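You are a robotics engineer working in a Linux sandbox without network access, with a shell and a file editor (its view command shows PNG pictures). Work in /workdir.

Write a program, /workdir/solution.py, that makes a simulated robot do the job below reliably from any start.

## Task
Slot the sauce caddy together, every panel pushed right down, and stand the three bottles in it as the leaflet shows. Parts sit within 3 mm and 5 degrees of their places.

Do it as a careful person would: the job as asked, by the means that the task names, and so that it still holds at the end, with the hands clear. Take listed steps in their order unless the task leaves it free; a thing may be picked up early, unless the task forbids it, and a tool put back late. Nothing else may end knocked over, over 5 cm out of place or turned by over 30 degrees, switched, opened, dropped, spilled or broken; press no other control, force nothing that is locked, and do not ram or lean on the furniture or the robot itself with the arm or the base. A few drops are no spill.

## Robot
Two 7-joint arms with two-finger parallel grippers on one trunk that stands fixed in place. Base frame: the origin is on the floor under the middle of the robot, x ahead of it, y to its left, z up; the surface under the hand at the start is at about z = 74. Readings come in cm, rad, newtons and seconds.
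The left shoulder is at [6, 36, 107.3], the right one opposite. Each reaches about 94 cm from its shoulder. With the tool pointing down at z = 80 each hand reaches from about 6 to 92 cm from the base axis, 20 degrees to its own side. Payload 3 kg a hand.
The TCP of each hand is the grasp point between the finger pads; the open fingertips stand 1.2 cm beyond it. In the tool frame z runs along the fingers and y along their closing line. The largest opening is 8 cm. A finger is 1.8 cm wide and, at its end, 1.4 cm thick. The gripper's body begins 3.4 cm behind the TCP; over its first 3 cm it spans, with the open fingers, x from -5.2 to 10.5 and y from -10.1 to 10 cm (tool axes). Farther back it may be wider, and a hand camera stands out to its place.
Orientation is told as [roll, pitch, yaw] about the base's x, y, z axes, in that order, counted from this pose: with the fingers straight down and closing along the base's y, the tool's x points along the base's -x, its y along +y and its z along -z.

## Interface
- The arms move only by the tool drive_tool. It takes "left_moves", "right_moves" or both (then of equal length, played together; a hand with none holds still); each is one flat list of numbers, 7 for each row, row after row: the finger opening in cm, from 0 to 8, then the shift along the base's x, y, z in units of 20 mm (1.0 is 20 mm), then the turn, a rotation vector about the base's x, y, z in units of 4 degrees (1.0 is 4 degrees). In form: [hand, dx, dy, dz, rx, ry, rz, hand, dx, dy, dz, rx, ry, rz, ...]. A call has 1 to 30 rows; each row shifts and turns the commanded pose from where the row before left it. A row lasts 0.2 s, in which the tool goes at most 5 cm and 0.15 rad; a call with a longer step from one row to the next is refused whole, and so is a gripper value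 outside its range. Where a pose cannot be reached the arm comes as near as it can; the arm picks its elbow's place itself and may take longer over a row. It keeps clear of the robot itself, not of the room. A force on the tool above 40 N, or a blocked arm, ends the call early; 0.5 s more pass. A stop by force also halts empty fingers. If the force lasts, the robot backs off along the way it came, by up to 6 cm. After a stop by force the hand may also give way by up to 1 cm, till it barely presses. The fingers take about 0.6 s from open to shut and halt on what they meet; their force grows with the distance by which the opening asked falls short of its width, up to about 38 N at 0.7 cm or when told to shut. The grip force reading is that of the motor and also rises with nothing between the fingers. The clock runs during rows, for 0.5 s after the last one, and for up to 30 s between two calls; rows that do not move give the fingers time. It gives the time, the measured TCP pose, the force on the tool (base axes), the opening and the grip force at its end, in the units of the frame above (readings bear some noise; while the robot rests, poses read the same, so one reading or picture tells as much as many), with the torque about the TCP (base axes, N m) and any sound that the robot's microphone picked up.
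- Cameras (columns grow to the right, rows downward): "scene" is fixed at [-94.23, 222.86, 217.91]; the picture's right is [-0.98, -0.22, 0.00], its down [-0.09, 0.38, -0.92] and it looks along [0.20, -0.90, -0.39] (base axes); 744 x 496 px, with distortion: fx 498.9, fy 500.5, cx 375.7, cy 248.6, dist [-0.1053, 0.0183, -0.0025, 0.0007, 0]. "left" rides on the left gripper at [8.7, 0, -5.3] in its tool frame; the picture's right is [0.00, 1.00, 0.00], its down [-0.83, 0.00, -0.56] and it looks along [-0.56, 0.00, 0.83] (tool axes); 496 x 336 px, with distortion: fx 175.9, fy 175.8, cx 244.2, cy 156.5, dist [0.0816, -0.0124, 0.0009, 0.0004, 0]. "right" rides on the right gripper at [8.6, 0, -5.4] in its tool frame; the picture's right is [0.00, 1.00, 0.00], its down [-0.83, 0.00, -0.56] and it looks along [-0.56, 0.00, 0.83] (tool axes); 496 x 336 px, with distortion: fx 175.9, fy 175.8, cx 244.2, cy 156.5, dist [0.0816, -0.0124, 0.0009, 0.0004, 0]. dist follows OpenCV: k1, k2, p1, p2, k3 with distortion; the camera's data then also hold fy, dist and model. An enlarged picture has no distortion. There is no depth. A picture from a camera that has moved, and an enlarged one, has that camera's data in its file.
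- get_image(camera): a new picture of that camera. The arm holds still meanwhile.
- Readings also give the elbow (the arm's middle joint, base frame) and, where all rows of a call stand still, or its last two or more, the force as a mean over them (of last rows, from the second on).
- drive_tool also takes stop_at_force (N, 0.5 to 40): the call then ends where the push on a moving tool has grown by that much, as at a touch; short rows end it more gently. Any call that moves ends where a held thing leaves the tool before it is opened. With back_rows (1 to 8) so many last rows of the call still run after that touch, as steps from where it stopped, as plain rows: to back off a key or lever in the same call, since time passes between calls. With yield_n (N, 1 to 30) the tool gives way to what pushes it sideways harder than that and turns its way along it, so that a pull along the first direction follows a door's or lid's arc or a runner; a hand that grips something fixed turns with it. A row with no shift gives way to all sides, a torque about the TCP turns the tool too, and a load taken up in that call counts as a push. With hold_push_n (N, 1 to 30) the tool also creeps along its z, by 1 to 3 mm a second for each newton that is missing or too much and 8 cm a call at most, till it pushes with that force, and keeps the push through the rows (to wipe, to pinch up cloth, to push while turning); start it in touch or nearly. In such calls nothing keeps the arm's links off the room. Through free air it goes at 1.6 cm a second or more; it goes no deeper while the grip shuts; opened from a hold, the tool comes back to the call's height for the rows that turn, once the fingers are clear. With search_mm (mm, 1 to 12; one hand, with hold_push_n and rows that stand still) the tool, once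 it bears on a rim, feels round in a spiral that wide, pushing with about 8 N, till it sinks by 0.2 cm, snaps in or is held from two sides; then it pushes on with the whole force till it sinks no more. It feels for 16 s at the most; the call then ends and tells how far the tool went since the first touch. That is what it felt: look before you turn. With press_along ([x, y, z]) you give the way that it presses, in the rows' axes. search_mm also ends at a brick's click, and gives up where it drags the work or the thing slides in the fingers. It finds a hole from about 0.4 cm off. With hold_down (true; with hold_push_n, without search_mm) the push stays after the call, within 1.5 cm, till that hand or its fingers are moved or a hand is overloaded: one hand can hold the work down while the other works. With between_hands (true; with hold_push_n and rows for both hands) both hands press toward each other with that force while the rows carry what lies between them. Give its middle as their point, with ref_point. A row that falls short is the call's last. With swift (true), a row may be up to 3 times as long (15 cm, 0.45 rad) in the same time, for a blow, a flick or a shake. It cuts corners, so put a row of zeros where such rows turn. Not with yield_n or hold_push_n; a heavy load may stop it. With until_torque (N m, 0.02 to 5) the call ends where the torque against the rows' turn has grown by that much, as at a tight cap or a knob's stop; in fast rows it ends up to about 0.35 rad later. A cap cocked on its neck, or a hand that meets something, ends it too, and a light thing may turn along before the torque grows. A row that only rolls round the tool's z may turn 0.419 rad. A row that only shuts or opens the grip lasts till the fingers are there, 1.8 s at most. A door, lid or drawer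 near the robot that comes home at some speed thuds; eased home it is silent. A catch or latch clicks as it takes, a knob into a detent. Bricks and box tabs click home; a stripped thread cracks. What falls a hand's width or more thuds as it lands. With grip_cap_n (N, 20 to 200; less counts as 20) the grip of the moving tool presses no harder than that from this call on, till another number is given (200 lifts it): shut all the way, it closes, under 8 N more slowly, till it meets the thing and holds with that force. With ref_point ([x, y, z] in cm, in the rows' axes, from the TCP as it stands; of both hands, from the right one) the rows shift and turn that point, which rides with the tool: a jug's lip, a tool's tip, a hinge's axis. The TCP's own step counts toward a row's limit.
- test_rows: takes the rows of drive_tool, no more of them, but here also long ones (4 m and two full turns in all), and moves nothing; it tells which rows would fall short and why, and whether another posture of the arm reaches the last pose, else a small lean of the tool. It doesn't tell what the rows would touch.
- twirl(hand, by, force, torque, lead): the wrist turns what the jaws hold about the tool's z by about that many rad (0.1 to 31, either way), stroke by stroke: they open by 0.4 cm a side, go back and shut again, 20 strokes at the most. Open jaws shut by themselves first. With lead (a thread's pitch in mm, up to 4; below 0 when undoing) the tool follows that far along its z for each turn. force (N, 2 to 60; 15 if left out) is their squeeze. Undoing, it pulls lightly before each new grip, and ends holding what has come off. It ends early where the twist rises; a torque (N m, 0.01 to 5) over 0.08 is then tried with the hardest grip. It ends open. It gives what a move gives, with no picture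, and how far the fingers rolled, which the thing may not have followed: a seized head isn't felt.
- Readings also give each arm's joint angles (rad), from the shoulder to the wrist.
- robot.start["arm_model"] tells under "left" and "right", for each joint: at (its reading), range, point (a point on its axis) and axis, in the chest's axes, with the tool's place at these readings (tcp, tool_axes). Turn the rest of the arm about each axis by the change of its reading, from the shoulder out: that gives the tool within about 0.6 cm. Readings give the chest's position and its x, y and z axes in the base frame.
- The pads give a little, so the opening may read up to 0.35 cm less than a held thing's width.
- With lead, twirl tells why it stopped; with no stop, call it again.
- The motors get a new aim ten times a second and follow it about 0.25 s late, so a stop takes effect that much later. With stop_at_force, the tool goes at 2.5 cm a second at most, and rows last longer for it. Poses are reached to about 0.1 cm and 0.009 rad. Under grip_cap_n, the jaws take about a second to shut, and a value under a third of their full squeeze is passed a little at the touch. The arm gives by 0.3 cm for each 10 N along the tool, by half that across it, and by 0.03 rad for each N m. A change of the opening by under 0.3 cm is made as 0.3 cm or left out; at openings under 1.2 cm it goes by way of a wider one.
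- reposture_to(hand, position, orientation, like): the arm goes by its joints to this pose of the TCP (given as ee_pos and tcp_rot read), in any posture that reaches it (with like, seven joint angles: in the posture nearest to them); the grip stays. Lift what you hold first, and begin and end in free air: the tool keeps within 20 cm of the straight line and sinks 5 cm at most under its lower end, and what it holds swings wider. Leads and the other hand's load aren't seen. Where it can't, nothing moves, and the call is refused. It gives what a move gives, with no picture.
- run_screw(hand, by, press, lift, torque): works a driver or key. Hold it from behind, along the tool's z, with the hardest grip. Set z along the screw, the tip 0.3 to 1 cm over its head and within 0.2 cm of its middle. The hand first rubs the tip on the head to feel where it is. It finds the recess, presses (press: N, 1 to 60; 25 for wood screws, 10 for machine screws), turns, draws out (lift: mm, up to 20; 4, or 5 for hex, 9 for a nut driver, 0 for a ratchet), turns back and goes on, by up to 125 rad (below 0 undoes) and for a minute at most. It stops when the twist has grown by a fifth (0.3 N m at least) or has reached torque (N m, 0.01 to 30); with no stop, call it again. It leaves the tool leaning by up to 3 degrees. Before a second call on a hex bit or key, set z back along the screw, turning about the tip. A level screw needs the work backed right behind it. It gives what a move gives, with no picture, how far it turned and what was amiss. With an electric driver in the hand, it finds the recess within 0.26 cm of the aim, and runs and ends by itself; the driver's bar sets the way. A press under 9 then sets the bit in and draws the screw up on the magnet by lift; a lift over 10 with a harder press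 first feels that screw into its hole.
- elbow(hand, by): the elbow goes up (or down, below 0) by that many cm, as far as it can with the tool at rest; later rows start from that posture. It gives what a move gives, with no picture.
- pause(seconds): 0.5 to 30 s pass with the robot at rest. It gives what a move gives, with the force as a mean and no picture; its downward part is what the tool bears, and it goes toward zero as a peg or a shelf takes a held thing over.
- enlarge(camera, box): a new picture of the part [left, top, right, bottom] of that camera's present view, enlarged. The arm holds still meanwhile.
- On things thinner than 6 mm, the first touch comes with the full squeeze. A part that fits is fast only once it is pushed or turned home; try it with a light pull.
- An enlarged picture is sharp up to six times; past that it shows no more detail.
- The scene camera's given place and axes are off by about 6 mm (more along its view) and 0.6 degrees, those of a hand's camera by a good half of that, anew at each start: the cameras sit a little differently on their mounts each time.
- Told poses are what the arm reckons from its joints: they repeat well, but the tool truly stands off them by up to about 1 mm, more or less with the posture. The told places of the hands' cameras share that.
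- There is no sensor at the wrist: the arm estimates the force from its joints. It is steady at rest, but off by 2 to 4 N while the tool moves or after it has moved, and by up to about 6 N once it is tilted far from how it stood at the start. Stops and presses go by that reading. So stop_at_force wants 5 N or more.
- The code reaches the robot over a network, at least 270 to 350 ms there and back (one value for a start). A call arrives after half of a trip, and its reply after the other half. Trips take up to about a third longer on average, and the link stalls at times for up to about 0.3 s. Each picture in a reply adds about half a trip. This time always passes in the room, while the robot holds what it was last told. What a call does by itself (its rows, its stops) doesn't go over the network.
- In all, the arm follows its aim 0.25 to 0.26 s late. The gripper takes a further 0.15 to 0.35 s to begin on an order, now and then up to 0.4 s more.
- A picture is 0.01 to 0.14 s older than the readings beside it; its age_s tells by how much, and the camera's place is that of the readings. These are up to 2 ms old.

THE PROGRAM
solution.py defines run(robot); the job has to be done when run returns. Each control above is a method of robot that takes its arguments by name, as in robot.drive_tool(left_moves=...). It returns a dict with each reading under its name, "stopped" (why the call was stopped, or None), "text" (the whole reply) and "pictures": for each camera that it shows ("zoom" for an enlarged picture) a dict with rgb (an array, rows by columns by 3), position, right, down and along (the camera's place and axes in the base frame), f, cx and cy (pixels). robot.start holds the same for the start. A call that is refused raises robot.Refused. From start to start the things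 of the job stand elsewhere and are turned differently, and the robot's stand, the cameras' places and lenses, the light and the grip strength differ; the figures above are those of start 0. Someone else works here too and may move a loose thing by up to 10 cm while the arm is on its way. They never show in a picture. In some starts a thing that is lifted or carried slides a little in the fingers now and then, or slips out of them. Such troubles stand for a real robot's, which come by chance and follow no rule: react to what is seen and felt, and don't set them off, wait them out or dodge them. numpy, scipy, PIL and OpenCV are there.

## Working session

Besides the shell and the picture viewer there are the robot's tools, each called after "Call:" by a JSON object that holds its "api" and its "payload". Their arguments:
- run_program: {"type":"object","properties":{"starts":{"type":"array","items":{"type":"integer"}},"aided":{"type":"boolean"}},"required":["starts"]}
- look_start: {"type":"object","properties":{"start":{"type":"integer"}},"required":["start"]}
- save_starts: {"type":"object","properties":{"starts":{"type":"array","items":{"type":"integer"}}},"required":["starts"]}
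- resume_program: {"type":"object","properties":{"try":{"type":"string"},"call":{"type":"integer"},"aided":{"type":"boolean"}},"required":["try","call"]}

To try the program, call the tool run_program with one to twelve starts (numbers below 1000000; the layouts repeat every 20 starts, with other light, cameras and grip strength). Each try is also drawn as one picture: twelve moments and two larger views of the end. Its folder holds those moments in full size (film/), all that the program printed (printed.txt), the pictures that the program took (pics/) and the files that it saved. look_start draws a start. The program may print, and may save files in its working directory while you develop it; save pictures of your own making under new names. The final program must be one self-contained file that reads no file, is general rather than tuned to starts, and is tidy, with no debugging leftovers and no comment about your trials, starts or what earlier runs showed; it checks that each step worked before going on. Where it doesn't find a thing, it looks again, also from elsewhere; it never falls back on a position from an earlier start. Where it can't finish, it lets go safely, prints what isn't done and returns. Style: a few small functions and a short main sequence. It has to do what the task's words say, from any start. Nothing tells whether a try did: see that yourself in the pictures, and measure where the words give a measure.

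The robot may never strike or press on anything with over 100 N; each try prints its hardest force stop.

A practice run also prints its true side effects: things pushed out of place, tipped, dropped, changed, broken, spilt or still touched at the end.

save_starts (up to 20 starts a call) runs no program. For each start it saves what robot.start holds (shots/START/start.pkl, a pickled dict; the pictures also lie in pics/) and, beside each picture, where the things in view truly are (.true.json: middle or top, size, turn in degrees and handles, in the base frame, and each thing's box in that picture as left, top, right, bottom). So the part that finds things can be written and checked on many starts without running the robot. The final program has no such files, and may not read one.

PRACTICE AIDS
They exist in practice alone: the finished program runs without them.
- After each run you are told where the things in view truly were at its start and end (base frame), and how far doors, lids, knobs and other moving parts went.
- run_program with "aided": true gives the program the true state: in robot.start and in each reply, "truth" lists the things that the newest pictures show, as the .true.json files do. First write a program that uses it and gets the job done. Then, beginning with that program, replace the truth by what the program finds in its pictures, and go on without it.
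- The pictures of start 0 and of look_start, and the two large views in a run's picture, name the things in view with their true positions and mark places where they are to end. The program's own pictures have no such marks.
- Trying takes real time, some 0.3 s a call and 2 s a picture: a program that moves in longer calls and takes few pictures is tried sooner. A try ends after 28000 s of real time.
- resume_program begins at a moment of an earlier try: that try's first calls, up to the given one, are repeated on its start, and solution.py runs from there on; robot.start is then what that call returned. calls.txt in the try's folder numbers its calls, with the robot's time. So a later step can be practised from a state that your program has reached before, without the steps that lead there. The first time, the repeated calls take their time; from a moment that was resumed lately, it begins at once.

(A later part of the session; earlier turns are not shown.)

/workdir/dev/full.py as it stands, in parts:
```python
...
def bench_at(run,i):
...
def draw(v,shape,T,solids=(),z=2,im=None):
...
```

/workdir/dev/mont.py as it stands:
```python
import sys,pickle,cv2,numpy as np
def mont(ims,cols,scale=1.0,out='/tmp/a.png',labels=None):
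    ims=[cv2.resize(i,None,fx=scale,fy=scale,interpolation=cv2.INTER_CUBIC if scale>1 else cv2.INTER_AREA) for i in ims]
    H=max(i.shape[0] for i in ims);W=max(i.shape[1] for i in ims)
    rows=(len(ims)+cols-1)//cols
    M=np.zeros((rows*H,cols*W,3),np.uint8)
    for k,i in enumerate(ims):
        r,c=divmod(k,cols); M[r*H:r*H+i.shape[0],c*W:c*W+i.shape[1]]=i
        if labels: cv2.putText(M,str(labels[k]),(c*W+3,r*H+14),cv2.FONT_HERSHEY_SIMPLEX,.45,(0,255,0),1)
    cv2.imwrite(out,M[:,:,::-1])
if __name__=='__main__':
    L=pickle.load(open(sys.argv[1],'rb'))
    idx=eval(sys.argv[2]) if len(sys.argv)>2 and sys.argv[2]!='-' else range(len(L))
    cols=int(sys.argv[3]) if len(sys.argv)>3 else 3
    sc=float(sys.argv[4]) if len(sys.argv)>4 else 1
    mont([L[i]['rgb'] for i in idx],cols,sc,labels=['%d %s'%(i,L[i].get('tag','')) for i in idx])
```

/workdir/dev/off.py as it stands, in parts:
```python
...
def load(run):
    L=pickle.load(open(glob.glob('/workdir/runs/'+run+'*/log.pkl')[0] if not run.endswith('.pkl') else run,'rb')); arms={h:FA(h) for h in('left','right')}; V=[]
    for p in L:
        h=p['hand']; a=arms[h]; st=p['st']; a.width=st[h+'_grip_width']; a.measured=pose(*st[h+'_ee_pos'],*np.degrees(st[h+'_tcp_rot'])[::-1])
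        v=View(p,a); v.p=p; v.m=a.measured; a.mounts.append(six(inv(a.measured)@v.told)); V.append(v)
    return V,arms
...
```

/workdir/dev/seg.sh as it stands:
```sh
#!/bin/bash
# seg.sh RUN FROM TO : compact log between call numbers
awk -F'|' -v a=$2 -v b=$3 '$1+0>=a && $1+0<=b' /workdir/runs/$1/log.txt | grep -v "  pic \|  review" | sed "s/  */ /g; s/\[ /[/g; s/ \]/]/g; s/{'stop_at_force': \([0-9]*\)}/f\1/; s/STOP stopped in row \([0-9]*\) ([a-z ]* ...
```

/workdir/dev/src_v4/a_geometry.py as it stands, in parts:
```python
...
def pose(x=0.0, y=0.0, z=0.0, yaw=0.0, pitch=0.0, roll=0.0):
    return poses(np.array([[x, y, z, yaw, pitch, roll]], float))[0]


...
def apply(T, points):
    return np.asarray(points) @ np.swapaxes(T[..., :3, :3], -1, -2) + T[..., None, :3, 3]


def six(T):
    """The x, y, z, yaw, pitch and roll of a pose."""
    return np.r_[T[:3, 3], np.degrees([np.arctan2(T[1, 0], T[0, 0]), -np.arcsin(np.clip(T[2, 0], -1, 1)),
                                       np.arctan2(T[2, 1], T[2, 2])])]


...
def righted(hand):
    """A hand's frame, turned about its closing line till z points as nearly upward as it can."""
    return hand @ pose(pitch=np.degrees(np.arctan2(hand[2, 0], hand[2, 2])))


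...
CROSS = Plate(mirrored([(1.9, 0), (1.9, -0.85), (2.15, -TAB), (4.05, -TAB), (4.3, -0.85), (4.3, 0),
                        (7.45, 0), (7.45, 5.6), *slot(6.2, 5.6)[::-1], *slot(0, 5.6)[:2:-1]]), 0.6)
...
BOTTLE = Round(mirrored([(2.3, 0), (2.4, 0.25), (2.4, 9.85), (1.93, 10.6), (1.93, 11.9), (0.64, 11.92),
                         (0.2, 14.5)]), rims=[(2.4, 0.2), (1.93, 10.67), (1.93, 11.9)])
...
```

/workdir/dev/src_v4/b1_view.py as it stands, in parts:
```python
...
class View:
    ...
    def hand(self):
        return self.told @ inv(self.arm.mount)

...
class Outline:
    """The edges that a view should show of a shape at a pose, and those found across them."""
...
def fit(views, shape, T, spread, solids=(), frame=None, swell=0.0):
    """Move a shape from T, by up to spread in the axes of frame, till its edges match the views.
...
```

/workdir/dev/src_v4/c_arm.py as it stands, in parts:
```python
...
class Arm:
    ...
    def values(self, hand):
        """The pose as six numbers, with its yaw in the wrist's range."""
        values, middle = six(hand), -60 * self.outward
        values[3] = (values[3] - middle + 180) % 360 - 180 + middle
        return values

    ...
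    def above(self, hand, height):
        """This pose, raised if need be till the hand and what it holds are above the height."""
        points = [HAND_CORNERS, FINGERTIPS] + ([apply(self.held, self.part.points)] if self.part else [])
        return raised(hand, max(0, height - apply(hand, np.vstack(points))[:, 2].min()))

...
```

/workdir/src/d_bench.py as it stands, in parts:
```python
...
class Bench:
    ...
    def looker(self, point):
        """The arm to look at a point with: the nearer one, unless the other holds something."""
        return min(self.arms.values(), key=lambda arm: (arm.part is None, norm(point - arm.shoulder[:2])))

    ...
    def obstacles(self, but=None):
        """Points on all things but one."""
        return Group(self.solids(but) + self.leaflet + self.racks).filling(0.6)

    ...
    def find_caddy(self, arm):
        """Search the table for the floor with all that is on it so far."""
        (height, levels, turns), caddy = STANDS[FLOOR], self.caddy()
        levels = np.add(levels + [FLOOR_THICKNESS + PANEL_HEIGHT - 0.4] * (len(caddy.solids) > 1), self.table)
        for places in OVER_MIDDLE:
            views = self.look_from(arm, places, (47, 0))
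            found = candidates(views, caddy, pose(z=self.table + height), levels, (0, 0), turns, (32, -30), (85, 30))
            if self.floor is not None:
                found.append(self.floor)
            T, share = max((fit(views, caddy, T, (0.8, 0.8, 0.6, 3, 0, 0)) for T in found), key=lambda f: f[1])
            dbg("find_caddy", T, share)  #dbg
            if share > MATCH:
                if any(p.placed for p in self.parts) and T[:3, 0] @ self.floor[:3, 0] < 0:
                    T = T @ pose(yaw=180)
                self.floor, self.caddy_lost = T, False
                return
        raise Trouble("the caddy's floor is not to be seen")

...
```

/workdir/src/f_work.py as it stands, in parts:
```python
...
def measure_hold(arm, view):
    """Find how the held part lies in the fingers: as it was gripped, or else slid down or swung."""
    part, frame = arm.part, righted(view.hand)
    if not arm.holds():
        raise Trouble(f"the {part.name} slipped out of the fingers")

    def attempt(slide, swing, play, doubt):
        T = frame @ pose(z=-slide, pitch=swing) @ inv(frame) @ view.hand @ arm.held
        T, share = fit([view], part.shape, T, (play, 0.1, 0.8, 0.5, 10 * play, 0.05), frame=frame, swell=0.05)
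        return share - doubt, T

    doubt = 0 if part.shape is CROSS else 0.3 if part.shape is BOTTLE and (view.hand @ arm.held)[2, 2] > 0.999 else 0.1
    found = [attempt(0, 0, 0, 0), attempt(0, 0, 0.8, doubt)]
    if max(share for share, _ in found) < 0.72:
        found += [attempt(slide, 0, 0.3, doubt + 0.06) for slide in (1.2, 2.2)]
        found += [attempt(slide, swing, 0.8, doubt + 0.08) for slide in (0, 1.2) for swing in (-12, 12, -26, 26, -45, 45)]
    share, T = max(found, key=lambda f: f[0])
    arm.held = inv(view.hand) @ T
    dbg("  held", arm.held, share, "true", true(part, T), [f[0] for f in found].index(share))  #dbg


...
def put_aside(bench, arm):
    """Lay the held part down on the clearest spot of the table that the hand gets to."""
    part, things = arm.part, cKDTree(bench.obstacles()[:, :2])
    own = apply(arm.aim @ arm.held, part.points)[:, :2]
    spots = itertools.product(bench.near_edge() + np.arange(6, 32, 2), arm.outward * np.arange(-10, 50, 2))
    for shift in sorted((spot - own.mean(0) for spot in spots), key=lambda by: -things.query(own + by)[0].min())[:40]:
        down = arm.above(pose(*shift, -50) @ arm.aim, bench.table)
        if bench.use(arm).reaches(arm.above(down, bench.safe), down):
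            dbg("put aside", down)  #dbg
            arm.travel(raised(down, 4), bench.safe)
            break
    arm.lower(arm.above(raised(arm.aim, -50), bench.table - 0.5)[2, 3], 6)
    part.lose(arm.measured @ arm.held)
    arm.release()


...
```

```bash
cd /workdir; python3 dev/digest.py 027; cat dev/full.py
```

```text
##### 027_start50
 f:han(66,-22,75 t0 0.69 e0.1) f:sid(52,-23,75 t0 0.87 e0.1) f:sid(58,-23,75 t0 0.81 e0.1) f:div(51,31,76 t0 0.69 e0.1) f:div(51,26,76 t0 0.67 e0.1) f:end(51,40,76 t0 0.71 e0.2) f:end(51,36,76 t0 0.69 e0.1) f:ket(64,24,75 t0 0.79 e0.1) f:mus(64,45,75 t0 0.82 e0.0) f:may(68,34,75 t0 0.81 e0.1) | div MOVED@73( carry , 0) [-0 6 14] !75[caddy is no longer where it was] fc0.74 | end l7 | han MOVED@185( take , 4) [-2 4 -1] !187[handle is no longer where it was] f:han(66,-22,75 t0 0.72 e0.1) | sid MOVED@270( carry , 6) [5 -4 17] !272[caddy is no longer where it was] fc0.74 | ket UNW MOVED@310( carry , 7) [5 6 4] !312[caddy is no longer where it was] fc0.32 fc0.33 !326[caddy's floor is not to be seen] fc0.33 fc0.31 !341[caddy's floor is not to be seen] fc0.33 fc0.32 !355[caddy's floor is not to be seen] fc0.31 fc0.3 !369[caddy's floor is not to be seen] fc0.31 fc0.3 !383[caddy's floor is not to be seen] fc0.32 fc0.31 !397[caddy's floor is not to be seen] fc0.31 fc0.31 !412[caddy's floor is not to be seen] ASIDE@415 real 1921 s cpu 489 s
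##### 027_start51
 f:han(61,-37,75 t0 0.64 e0.1) f:sid(47,-33,75 t0 0.85 e0.0) f:sid(53,-35,75 t0 0.84 e0.1) f:div(48,17,76 t0 0.72 e0.1) f:div(48,21,76 t0 0.7 e0.1) f:end(49,26,76 t0 0.78 e0.1) f:end(49,31,76 t0 0.76 e0.1) f:ket(61,13,75 t0 0.8 e0.1) f:mus(69,34,75 t0 0.81 e0.1) f:may(66,23,75 t0 0.83 e0.1) | div MOVED@74( carry , 0) [-8 0 -0] !77[caddy is no longer where it was] fc0.8 | end MOVED@144( carry , 2) [-3 2 -9] !146[caddy is no longer where it was] fc0.76 | han | sid MOVED@257( take , 6) [-2 4 -16] !259[rail is no longer where it was] f:sid(53,-35,75 t0 0.8 e0.0) | ket MOVED@319( carry , 7) [-3 -7 -17] !321[caddy is no longer where it was] fc0.28 fc0.26 !335[caddy's floor is not to be seen] fc0.29 fc0.26 !350[caddy's floor is not to be seen] fc0.27 fc0.26 !364[caddy's floor is not to be seen] fc0.28 fc0.26 !378[caddy's floor is not to be seen] fc0.3 fc0.25 !394[caddy's floor is not to be seen] fc0.28 fc0.27 !408[caddy's floor is not to be seen] fc0.29 fc0.26 !422[caddy's floor is not to be seen] ASIDE@425 real 1949 s cpu 456 s
##### 027_start52
 f:han(56,-21,75 t0 0.62 e0.2) f:sid(42,-21,75 t0 0.81 e0.1) f:sid(48,-21,75 t0 0.73 e0.1) f:div(44,26,76 t0 0.7 e0.1) f:div(44,31,76 t0 0.66 e0.1) f:end(44,40,76 t0 0.7 e0.1) f:end(44,36,76 t0 0.68 e0.0) f:ket(58,24,75 t0 0.82 e0.1) nf0.22 f:may(61,34,75 t0 0.82 e0.2) nf0.35 | div f:mus(54,48,76 t90 0.76 e0.2) MOVED@101( carry , 0) [9 2 -16] !103[caddy is no longer where it was] fc0.78 FORCE@129 | end MOVED@191( take , 3) [2 -7 7] !193[end is no longer where it was] f:end(44,36,76 t0 0.77 e0.2) | han | sid MOVED@310( press , 6) [-5 8 3] proud [-0.94 -0.91] !317[rail is not felt to be right down] fc0.71 f:sid(47,5,75 t0 0.84 e0.1 seated) UNW | ket MOVED@357( take , 7) [-0 3 9] !359[ketchup is no longer where it was] f:ket(58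,24,75 t0 0.8 e0.1) 0.11 | mus l8 l6 MOVED@431( carry , 8) [3 2 7] !433[caddy is no longer where it was] fc0.27 fc0.57 0.13 | may 0.10 | ket 0.11 | mus 0.13 real 1557 s cpu 345 s
##### 027_start53
 f:han(53,-36,75 t0 0.66 e0.1) f:sid(40,-31,75 t0 0.87 e0.1) f:sid(46,-33,75 t0 0.83 e0.1) f:div(43,17,76 t0 0.69 e0.1) f:div(43,22,76 t0 0.68 e0.2) f:end(43,31,76 t0 0.76 e0.2) f:end(43,26,76 t0 0.71 e0.2) f:ket(58,16,75 t0 0.73 e0.2) nf0.22 f:may(61,24,75 t0 0.79 e0.1) nf0.3  | div f:mus(55,39,76 t90 0.79 e0.3) MOVED@101( carry , 0) [5 -0 17] !103[caddy is no longer where it was] fc0.75 | end MOVED@157( take , 2) [2 -7 -1] !159[end is no longer where it was] f:end(43,31,76 t0 0.75 e0.1) MOVED@190( carry , 2) [0 -5 3] !192[caddy is no longer where it was] SLIP@200 fc0.78 f:end(46,5,76 t86 0.76 e0.1) l13 MEET UNW | han | sid r16 UNW | ket MOVED@398( carry , 7) [-3 5 -17] !400[caddy is no longer where it was] fc0.3 fc0.25 !414[caddy's floor is not to be seen] fc0.3 fc0.26 !428[caddy's floor is not to be seen] fc0.29 fc0.26 !442[caddy's floor is not to be seen] fc0.3 fc0.27 !456[caddy's floor is not to be seen] fc0.29 fc0.24 !470[caddy's floor is not to be seen] fc0.29 fc0.27 !484[caddy's floor is not to be seen] fc0.29 fc0.28 !498[caddy's floor is not to be seen] ASIDE@501 real 2023 s cpu 515 s
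##### 027_start54
 f:han(61,-28,75 t0 0.68 e0.1) f:sid(47,-27,75 t0 0.86 e0.1) f:sid(53,-27,75 t0 0.83 e0.1) f:div(48,21,76 t0 0.7 e0.1) f:div(48,26,76 t0 0.67 e0.1) f:end(48,35,76 t0 0.72 e0.1) f:end(48,30,76 t0 0.66 e0.1) f:ket(65,17,75 t0 0.87 e0.1) f:mus(70,39,75 t0 0.83 e0.2) f:may(65,28,75 t0 0.83 e0.1) | div MOVED@73( carry , 0) [0 -4 12] !75[caddy is no longer where it was] fc0.8 MOVED@100( take , 1) [-0 7 -18] !102[divider is no longer where it was] f:div(48,26,76 t0 0.69 e0.1) | end MOVED@203( press , 3) [3 1 -6] proud [-0.98 -0.98] !210[end is not felt to be right down] fc0.75 f:end(47,1,75 t0 0.78 e0.1 seated) | han | sid | ket MOVED@332( carry , 7) [9 -2 -4] !334[caddy is no longer where it was] fc0.34 fc0.29 !349[caddy's floor is not to be seen] fc0.34 fc0.29 !363[caddy's floor is not to be seen] fc0.33 fc0.28 !377[caddy's floor is not to be seen] fc0.32 fc0.3 !391[caddy's floor is not to be seen] fc0.33 fc0.28 !405[caddy's floor is not to be seen] fc0.32 fc0.29 !419[caddy's floor is not to be seen] fc0.33 fc0.27 !433[caddy's floor is not to be seen] ASIDE@436 real 1985 s cpu 489 s
##### 027_start55
 f:han(63,-35,75 t0 0.65 e0.2) f:sid(49,-36,75 t0 0.82 e0.0) f:sid(55,-36,75 t0 0.75 e0.1) f:div(48,17,76 t0 0.71 e0.1) f:div(48,22,76 t0 0.66 e0.1) f:end(48,31,76 t0 0.7 e0.1) f:end(48,26,76 t0 0.7 e0.1) f:ket(62,14,75 t0 0.8 e0.1) nf0.42 f:may(66,24,75 t0 0.82 e0.1) nf0.32 | div f:mus(74,37,76 t90 0.77 e0.2) MOVED@100( carry , 0) [6 -4 -2] !102[caddy is no longer where it was] fc0.82 MOVED@145( press , 1) [-5 -0 12] proud [0.12 -1.02] !152[divider is not felt to be right do] fc0.76 f:div(60,-3,75 t0 0.7 e0.2 seated) | end | han | sid MOVED@291( take , 6) [-2 -6 -2] !293[rail is no longer where it was] f:sid(55,-36,75 t0 0.75 e0.1) | ket 0.09 | mus l14 h@372(0.6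 e4.8 #15) h@374(0.81 e4.9 #0) MEET h@378(0.6 e0.5 #8) MOVED@392( carry , 8) [-5 -0 -0] !394[caddy is no longer where it was] fc0.23 fc0.25 !408[caddy's floor is not to be seen] fc0.25 fc0.25 !422[caddy's floor is not to be seen] fc0.23 fc0.25 !436[caddy's floor is not to be seen] fc0.23 fc0.25 !450[caddy's floor is not to be seen] fc0.23 fc0.25 !464[caddy's floor is not to be seen] fc0.23 fc0.25 !479[caddy's floor is not to be seen] fc0.23 fc0.26 !493[caddy's floor is not to be seen] ASIDE@496 real 2140 s cpu 561 s
import pickle,glob,sys,time,re
exec(''.join(open(f).read() for f in sorted(glob.glob('/workdir/src/*.py'))))
sys.path.insert(0,'/workdir/dev')
from mont import mont
np.set_printoptions(precision=2,suppress=True,linewidth=200)
def dbg(*a): print(*[six(x) if isinstance(x,np.ndarray) and x.shape==(4,4) else round(float(x),2) if isinstance(x,(float,np.floating)) else x for x in a])
def true(*a): return ''
class FakeRobot:
    start=pickle.load(open('/workdir/shots/0/start.pkl','rb'))
Arm.reaches=lambda s,*g: True
Bench.use=lambda s,a: a
def bench_at(run,i):
    L=pickle.load(open(glob.glob('/workdir/runs/'+run+'/log.pkl')[0],'rb')); st=L[i]['state']
    b=Bench(FakeRobot); b.floor=st['floor']; b.table=st['table']; b.leaflet=[(LEAFLET,T) for T in st['leaflet']]
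    for p,q in zip(b.parts,st['parts']): p.pose=q['pose']; p.placed=q['placed']
    b.racks=[(list(RACKS.values())[i],T) for i,T in st.get('racks',[])]
    for p,q in zip(b.parts,st['parts']): p.stood=q.get('stood')
    for h,a in b.arms.items(): s=st['arms'][h]; a.camera_error=s['camera_error']; a.wood=s['wood']; a.mounts=[six(s['mount'])]; a.aim=s['aim']
    V=[]
    for p in L:
        a=b.arms[p['hand']]; a.note(p['st']); v=View(p,a); v.p=p; V.append(v)
    return b,V
def draw(v,shape,T,solids=(),z=2,im=None):
    if im is None: im=cv2.resize(v.p['rgb'],None,fx=z,fy=z,interpolation=cv2.INTER_CUBIC)
    o=Outline(v,shape,T,list(solids),4)
    if len(o.points)==0: return im
    off,w=o.offsets()
    for p,a,b in zip(o.pixels,off,w):
        cv2.circle(im,tuple(np.rint((p+.5)*z-.5).astype(int)),1,(0,255,0) if b>.4 and abs(a)<1.2 else (255,0,255),-1)
    return im
```

```bash
cd /workdir; grep -n "pic \|find_caddy" runs/027_start50/log.txt | awk -F'[:|]' '$2>=312 && $2<=327' | cut -c1-150; grep -n "pic \|find_caddy" runs/027_start54/log.txt | awk -F'[:|]' '$2>=334 && $2<=349' | cut -c1-150; dev/seg.sh 027_start54 433 441; dev/seg.sh 027_start52 120 132
```

```text
430:312|645   pic 71 left
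438:317|653   pic 72 left
440:320|656   pic 73 left
441:320|656 find_caddy [ 56.5  -21.97  73.81 -83.67  -0.     0.  ] 0.32
443:323|678   pic 74 left
445:326|681   pic 75 left
446:326|681 find_caddy [ 69.44  13.95  75.55 -91.14  -0.     0.  ] 0.33
449:334|700   pic 76 left
457:339|709   pic 77 left
460:343|713   pic 78 left
461:343|713 find_caddy [ 51.48 -25.93  74.27 -93.16  -0.     0.  ] 0.34
463:346|735   pic 79 left
465:349|739   pic 80 left
466:349|739 find_caddy [ 66.01  -2.21  74.53 -13.69  -0.     0.  ] 0.29
433|1057 find_caddy [65.51 -2.01 74.68 -12.23 -0. 0.] 0.27
433|1057 TROUBLE the caddy's floor is not to be seen
434|1078 l 4 [59.06 3.86 107.98] [-0.11 10.03 0.29] F [-1.4, -0.9, -1.6] w 3.71 28.8 
435|1080 r 1 [43.91 -50.03 107.98] [-0.11 0.11 0.11] F [-0.2, 1.7, -1.3] w 0.0 23.9 
436|1080 put aside [45.04 3.92 86.15 0. 10. 0.]
437|1083 l 10 [45.06 3.74 90.15] [-0.11 9.97 0.11] F [-0.6, -0.7, -0.7] w 3.71 28.9 
438|1085 l 16 f6 [45.17 3.71 88.21] [-0.11 9.97 0.11] F [-1.5, 0.2, 0.1] w 3.69 28.9 TOUCH8
439|1087 l 4 [45.17 3.71 88.21] [-0.11 9.97 0.17] F [-1.4, -0.1, -0.6] w 4.89 0.0 [('heard', 'thud')]
440|1089 l 3 [45.8 3.79 92.08] [-0.11 9.97 0.17] F [-0.2, 0.4, -0.6] w 4.89 0.0 
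441|1093 l 16 [43.96 50.14 108.03] [0.11 0.52 -0.11] F [0.0, -0.3, 0.2] w 4.89 0.2 
441|1093 real 1985 s cpu 489 s
120|237 l 8 f9 [53.55 2.1 79.75] [2.52 -0.17 -0.23] F [-0.1, 2.0, 3.0] w 0.6 24.0 TOUCH8
120|237 left 0.56
121|240 l 4 [53.55 2.1 79.75] [2.41 -0.23 -0.17] F [0.4, 1.6, 1.9] w 1.8 0.1 
122|241 l 3 [53.51 2.19 83.78] [2.41 -0.23 -0.29] F [0.3, 1.9, 1.2] w 1.8 0.1 
123|243 l 4 [53.52 2.2 83.76] [2.52 -0.17 -0.23] F [0.1, 1.9, 1.3] w 0.0 19.0 
124|244 l 3 [56.61 2.35 82.95] [1.89 -0.11 0.29] F [0.6, 1.1, 1.9] w 0.0 18.5 
125|247 l 9 f14 [56.62 2.31 82.25] [1.89 -0.17 0.] F [0.7, 0.5, 2.8] w 0.0 18.8 TOUCH8
126|248 l 1 [56.56 2.4 84.09] [2.41 0.29 0.] F [0.6, 0.2, 0.6] w 0.0 18.7 
127|250 l 4 [50.39 2.07 82.97] [2.41 0.17 -0.11] F [1.2, 2.1, 1.3] w 0.0 18.9 
128|252 l 9 f14 [50.42 2.08 82.24] [2.41 0.29 0.] F [0.9, 2.1, 1.8] w 0.0 19.0 TOUCH8
129|253 l 1 [50.4 2.1 82.26] [2.41 0.29 0.] F [1.0, 1.8, 1.2] w 0.11 2.2 STOP stopped in row 1 (left hand): the force on the tool passed its limit at 40 N (the readings 
129|253 TROUBLE the left hand was stopped on its way
129|253 ===== divider panel
130|255 l 7 [50.34 2.08 92.71] [2.41 0.29 -0.11] F [1.2, 0.0, 1.6] w 0.0 0.0 
131|256 r 1 [44.13 -50.05 108.05] [-0.23 0. -0.11] F [1.7, -0.6, 1.3] w 8.0 0.0 
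132|258 l 6 [56.65 2.31 82.98] [1.89 0.11 0.11] F [0.3, 0.7, 2.0] w 0.0 0.2 
```

```bash
cd /workdir; ls runs/027_start52; grep -n "^129\b\|^128\b" runs/027_start52/calls.txt | cut -c1-600; python3 dev/mont.py runs/027_start50/log.pkl "[71,72,73,74,75]" 3 1.0
```

```text
calls.txt
film
film.png
log.pkl
log.txt
pics
printed.txt
solution.py
128:128 252.0 s drive_tool
129:129 253.0 s drive_tool
```

View /tmp/a.png

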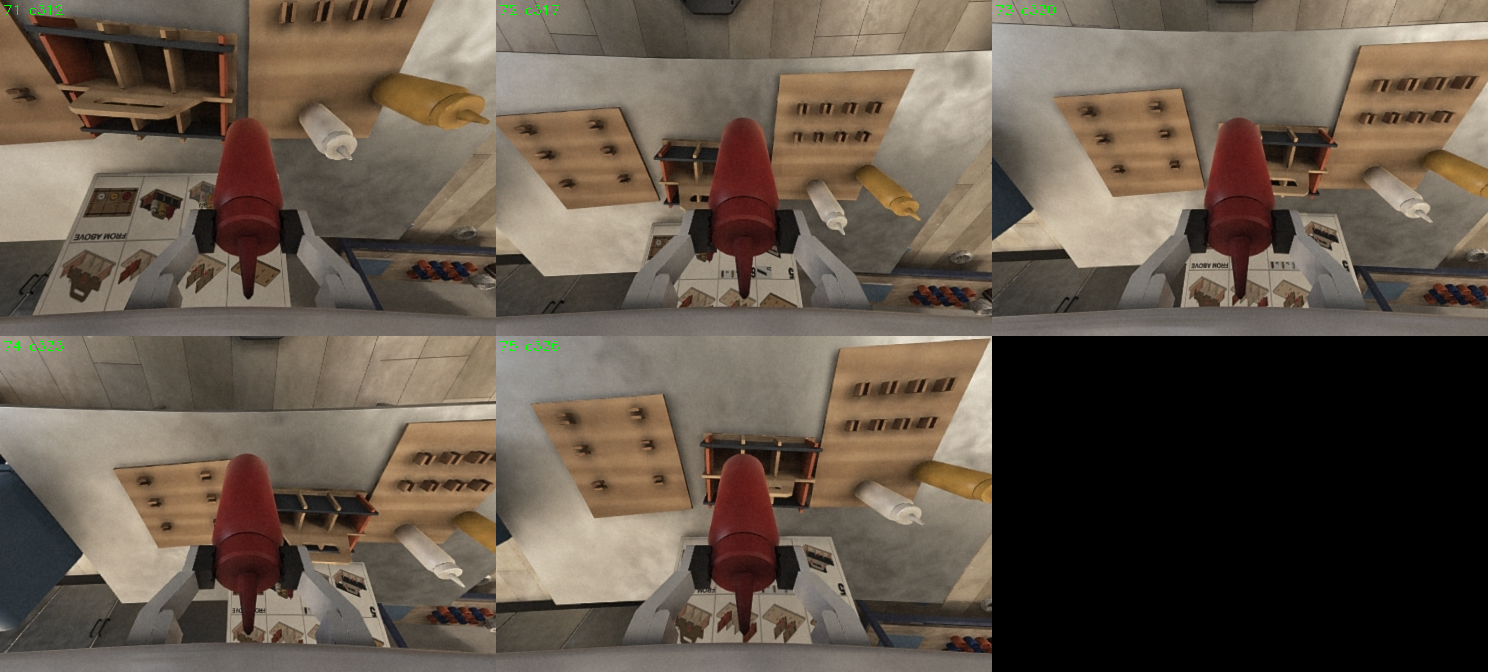

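```bash
cd /workdir; dev/seg.sh 027_start55 362 392 230; grep "  pic " runs/027_start55/log.txt | awk -F'|' '$1>=362 && $1<=392'
```

```text
362|756 floor [58.92 -6.31 74.57 -100.19 -0. 0.] 0.78
362|756 bottle [-6.73 -3.16 0.73 -0. -0. 0.] 0.88 0.09 [0.1 0.13 0.04] t0
362|756 ===== mustard bottle
363|756 plan mustard bottle left 13.63 grip [-0.5 0. 2. 0. -90. 0.] pick [75.71 38.46 76.61 30.26 -2.2 1.19] place [48. 4.43 99.05 -90. -30. 0.] 26 16
364|764 l 14 [75.72 38.26 92.59] [30.37 -2.12 1.38] F [1.3, -2.2, 0.6] w 6.06 0.0 
365|764 pick view [73.92 37.45 76.09 51.45 88.01 21.8] 0.86 true [0.28 0.17 0.08] t90
366|767 l 5 [75.61 38.38 80.8] [29.91 -1.78 0.92] F [2.3, -1.2, 1.6] w 6.06 0.0 
367|767 pick view [73.87 37.38 76.16 -27.89 87.57 -57.57] 0.83 true [0.33 0.22 0.08] t90
368|770 l 4 f8 [75.44 38.41 77.68] [29.91 -1.2 -1.78] F [1.5, 0.2, 2.2] w 6.06 0.0 
369|771 l 5 f6 [75.52 38.34 76.69] [29.91 -1.2 -1.78] F [2.6, -0.2, 1.6] w 6.06 0.0 
370|774 l 4 [75.51 38.34 76.69] [29.91 -1.2 -1.78] F [2.2, -0.4, 1.6] w 4.61 22.7 
371|775 l 2 [75.46 38.4 79.62] [29.91 -1.03 -1.83] F [1.5, 0.1, -2.0] w 4.61 22.8 
372|775 held [-0.67 -0.14 0.06 -179.09 42.83 -179.55] 0.6 true [1.18 1.03 4.81] t90 15
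372|775 seat inf
373|779 l 7 [75.45 38.38 101.55] [29.91 -0.97 -1.72] F [2.1, 1.1, -1.9] w 4.61 22.4 
374|779 held [-0.67 -0.14 0.06 -179.39 42.83 -179.58] 0.81 true [1.19 0.97 4.87] t90 0
376|785 l 24 [48. 5.55 100.95] [-89.61 -53.4 0.] F [1.9, 1.1, 2.6] w 4.61 23.0 
377|785 meeting 16.66 [48.08 5.71 100.91 -90.37 -53.58 0.3] [47.92 -5.71 101.74 -90.55 53.58 -0.44] [0. 0. 11.95 0. -30. 0.]
378|785 held [-1.25 -0.12 -0.47 -171.99 87.35 -172.05] 0.6 true [0.02 0.49 0.1] t38 8
379|793 r 17 [47.99 -1.74 118.96] [-89.78 9.4 -0.11] F [-0.5, -0.4, -1.6] w 5.17 0.0 
380|793 pick view [48.01 6.23 99.41 -87.36 38.42 1.33] 0.86 true [-0.05 -0.02 0.31] t38
381|796 r 3 [47.97 -1.27 112.97] [-88.18 8.88 0.92] F [-1.1, 0.2, 0.4] w 5.17 0.1 
382|796 pick view [48.02 6.14 99.45 -86.54 37.74 1.85] 0.8 true [-0.06 0. 0.22] t38
383|798 r 4 f8 [48.02 -1.24 109.95] [-87.61 7.91 1.38] F [0.3, -0.2, 1.6] w 5.17 0.1 
384|800 r 5 f6 [48.07 -1.26 108.93] [-87.61 7.91 1.38] F [0.2, -0.4, 0.6] w 5.17 0.1 
385|802 r 4 [48.07 -1.27 108.93] [-87.61 7.91 1.38] F [0.0, -0.6, 1.0] w 3.79 22.4 
386|805 l 4 [48. 5.58 100.99] [-90.01 -53.63 0.11] F [1.4, 0.6, 5.7] w 5.76 0.1 
387|806 l 3 [47.95 8.8 103.33] [-89.9 -53.63 0.] F [1.1, 1.1, 4.3] w 5.76 0.1 
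388|808 l 2 [47.98 13.54 106.87] [-89.9 -53.63 0.] F [0.4, -1.2, 3.5] w 5.76 0.0 
389|809 l 1 [48.07 13.83 106.91] [-90.01 -53.63 0.] F [1.1, 0.2, 3.9] w 5.76 0.1 
390|809 held [-6. -0.02 -10.67 0.19 29.85 0.07] 0.79 true [-0.02 0.07 0.34] t37 0
391|814 l 21 [44.09 50.17 107.82] [0. 0. 0.] F [1.6, -1.2, 1.4] w 5.76 0.0 
391|814 seat 3.36
392|814 MOVED ('carry', 8) [-5.84 -0.24 -0.31]
392|814 carry [109. 108. 107. 106. 104. 104. 103. 101. 102. 103.]
362|756   pic 87 left
365|764   pic 88 left
367|767   pic 89 left
372|775   pic 90 left
374|779   pic 91 left
378|785   pic 92 left
380|793   pic 93 right
382|796   pic 94 right
390|809   pic 95 right
```

```bash
cd /workdir; python3 dev/mont.py runs/027_start55/log.pkl "[89,90,91,92]" 2 1.3
```

```text
(no output)
```

View /tmp/a.png

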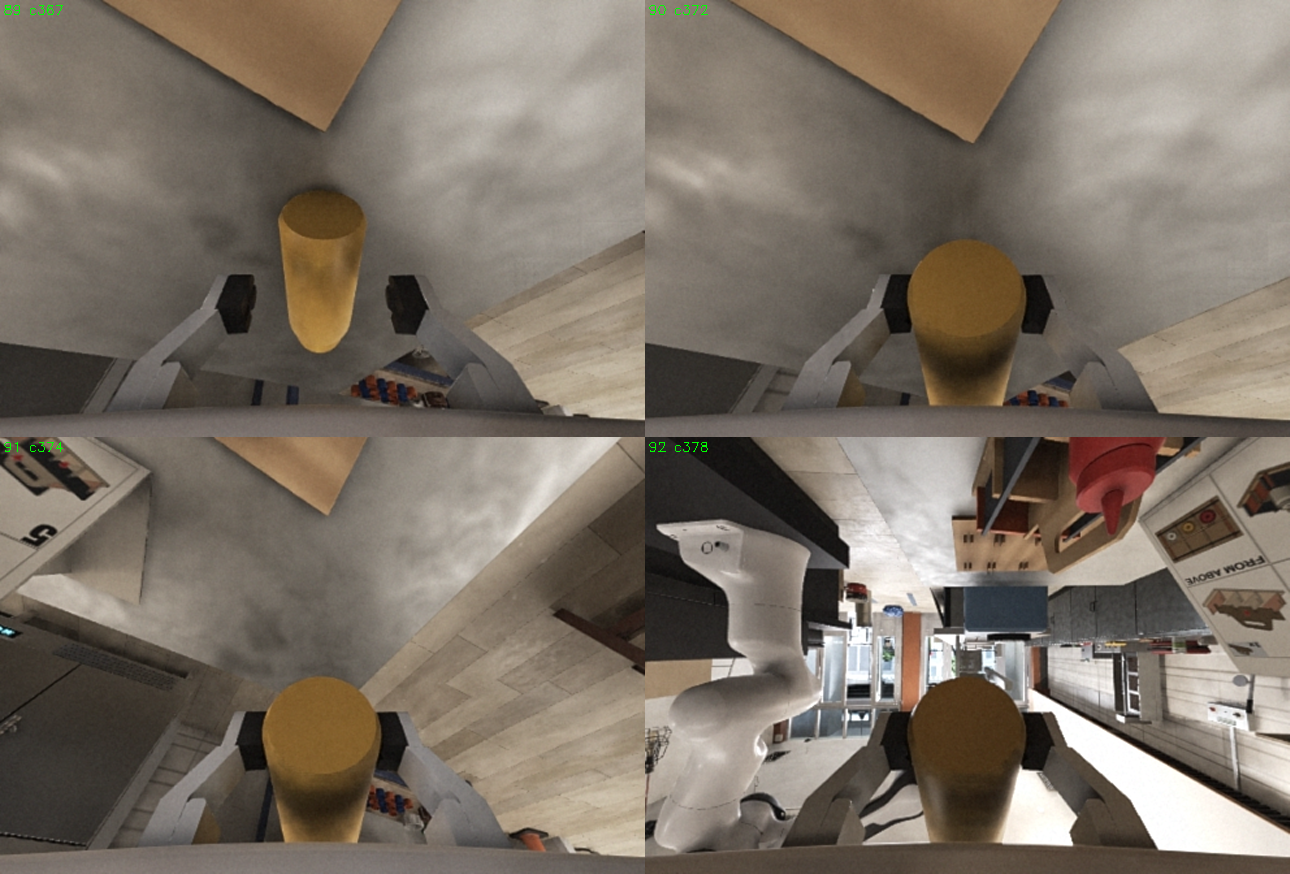

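```bash
cd /workdir; cat > /tmp/h.py <<'E'
exec(open('/workdir/dev/full.py').read())
b,V=bench_at('027_start55',90); ims=[]
held0=V[90].p['state']['arms']['left']['held']; print(six(held0))
for i in (90,91,92):
    view=V[i]; frame=righted(view.hand)
    for slide,swing,play in [(0,0,0),(0,0,.8),(1.2,0,.3),(0,12,.8),(0,-12,.8),(1.2,45,.8),(1.2,-45,.8)]:
        T = frame @ pose(z=-slide, pitch=swing) @ inv(frame) @ view.hand @ held0
        T, share = fit([view], BOTTLE, T, (play, 0.1, 0.8, 0.5, 10 * play, 0.05), frame=frame, swell=0.05)
        print(i,slide,swing,play,round(share,2),len(Outline(view,BOTTLE,T,[],4).points),six(inv(view.hand)@T))
        if i==91 and (slide,swing,play) in [(0,0,0),(0,0,.8),(1.2,45,.8),(1.2,-45,.8)]: ims.append(draw(view,BOTTLE,T)[300:,250:750])
mont(ims,2)
E
python3 /tmp/h.py
```

```text
[ -1.91   0.01  -0.49 -71.99  89.71 -71.77]
90 0 0 0 0.59 56 [ -1.91  -0.12  -0.52 -71.18  89.71 -71.57]
90 0 0 0.8 0.74 66 [  -1.42   -0.11   -0.26 -175.12   86.21 -174.53]
90 1.2 0 0.3 0.56 59 [ -1.92  -0.03  -0.75 -13.31  88.91 -13.03]
90 0 12 0.8 0.72 70 [  -1.3    -0.14   -0.3  -176.46   84.29 -177.07]
90 0 -12 0.8 0.59 54 [ -0.88  -0.16  -1.01 -15.22  88.89 -15.34]
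90 1.2 45 0.8 0.33 32 [  -0.97   -0.15    0.36 -178.99   48.53 -179.52]
90 1.2 -45 0.8 0.34 36 [-0.35 -0.03 -3.32 -0.12 34.97  0.03]
91 0 0 0 0.68 56 [ -1.91  -0.12  -0.51 -69.16  89.74 -69.51]
91 0 0 0.8 0.51 67 [  -1.55   -0.14   -0.2  -167.28   88.62 -167.81]
91 1.2 0 0.3 0.51 60 [  -2.04    0.11   -0.83 -174.64   87.35 -173.75]
91 0 12 0.8 0.69 69 [  -1.55   -0.02   -0.16 -174.58   86.81 -174.25]
91 0 -12 0.8 0.58 65 [  -0.91   -0.06   -0.86 -174.29   87.11 -174.53]
91 1.2 45 0.8 0.56 32 [  -1.25   -0.1     0.64 -179.62   49.16 -179.44]
91 1.2 -45 0.8 0.38 38 [-1.13 -0.07 -3.12 -0.43 45.75 -0.05]
92 0 0 0 0.58 56 [-2.08 -0.11 -0.62  7.03 89.91  6.99]
92 0 0 0.8 0.76 66 [  -1.25   -0.12   -0.47 -178.19   87.34 -178.12]
92 1.2 0 0.3 0.63 56 [  -2.46   -0.08   -0.56 -167.8    88.38 -167.58]
92 0 12 0.8 0.78 66 [  -1.25   -0.12   -0.47 -175.21   87.29 -175.18]
92 0 -12 0.8 0.53 57 [ -0.87   0.    -0.95 -42.48  88.7  -42.08]
92 1.2 45 0.8 0.44 69 [  -1.35   -0.13    0.29 -179.31   40.68 -178.11]
92 1.2 -45 0.8 0.31 33 [-1.58  0.06 -2.96 -0.31 45.03  0.04]
```

View /tmp/a.png

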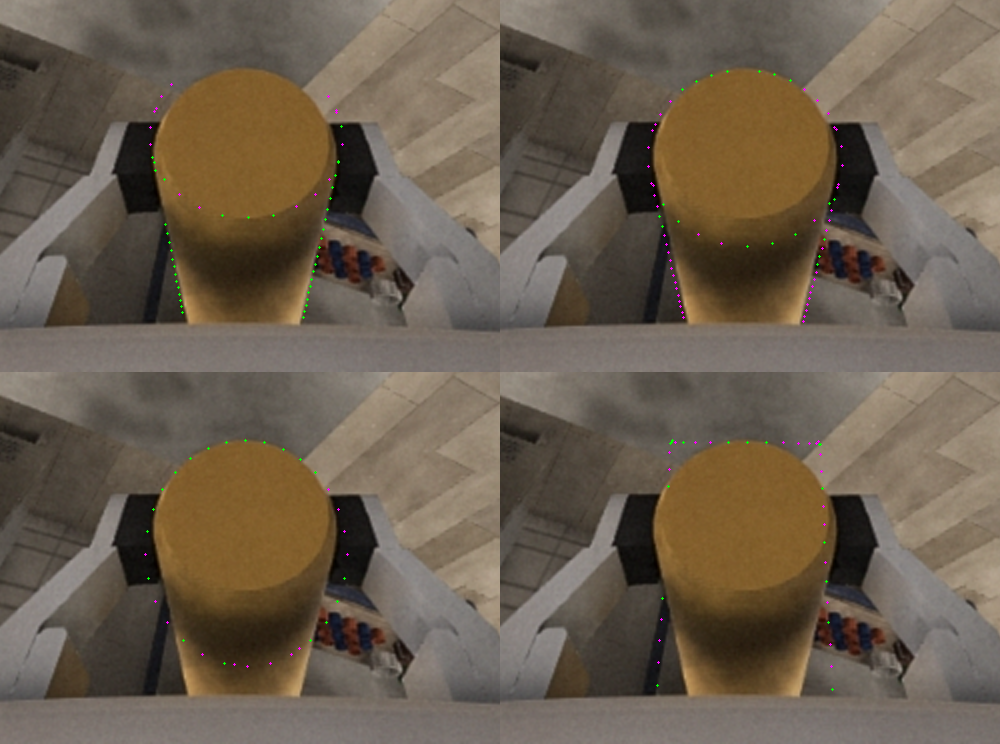

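```bash
cd /workdir; python3 - <<'E'
def sub(f,a,b):
    s=open(f).read(); assert s.count(a)==1,(f,a,s.count(a)); open(f,'w').write(s.replace(a,b))
F='src/f_work.py'; D='src/d_bench.py'
sub(D,'''        """The arm to look at a point with: the nearer one, unless the other holds something."""
        return min(self.arms.values(), key=lambda arm: (arm.part is None, norm(point - arm.shoulder[:2])))''',
'''        """The arm to look at a point with: the nearer one, unless a held part blocks its view."""
        return min(self.arms.values(), key=lambda arm: (bool(arm.part), norm(point - arm.shoulder[:2])))''')
sub(D,'''            if self.floor is not None:
                found.append(self.floor)
''','''            if self.floor is not None:  # it stays the same way round
                found = [T @ pose(yaw=180 * (T[:3, 0] @ self.floor[:3, 0] < 0)) for T in found + [self.floor]]
''')
sub(D,'''                if any(p.placed for p in self.parts) and T[:3, 0] @ self.floor[:3, 0] < 0:
                    T = T @ pose(yaw=180)
''','')
sub(F,'''    doubt = 0 if part.shape is CROSS else 0.3 if part.shape is BOTTLE and (view.hand @ arm.held)[2, 2] > 0.999 else 0.1
''','''    steady = part.shape is BOTTLE and (arm.span > part.width or (view.hand @ arm.held)[2, 2] > 0.999)
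    doubt = 0 if part.shape is CROSS else 0.3 if steady else 0.1
''')
sub(F,'''    part, things = arm.part, cKDTree(bench.obstacles()[:, :2])
    own = apply(arm.aim @ arm.held, part.points)[:, :2]
''','''    part, things, hand = arm.part, cKDTree(bench.obstacles()[:, :2]), arm.aim.copy()
    axis = (hand @ arm.held)[:3, 2]
    if axis[2] > 0.8:  # what is held nearly upright is to stand, not to topple
        hand[:3, :3] = Rotation.from_rotvec(np.cross(axis, (0, 0, 1))).as_matrix() @ hand[:3, :3]
    own = apply(hand @ arm.held, part.points)[:, :2]
''')
sub(F,"down = arm.above(pose(*shift, -50) @ arm.aim, bench.table)","down = arm.above(pose(*shift, -50) @ hand, bench.table)")
E
cat > /tmp/fc.py <<'E'
exec(open('/workdir/dev/full.py').read())
# the caddy search on free-hand views of finished caddies
import itertools
for run,pics in [('027_start52',None)]:
    L=pickle.load(open('/workdir/runs/'+run+'/log.pkl','rb'))
    print([(i,p['tag']) for i,p in enumerate(L)][-30:])
E
./build.sh dev dev/x_move.py
```

```text
1709 solution.py
```

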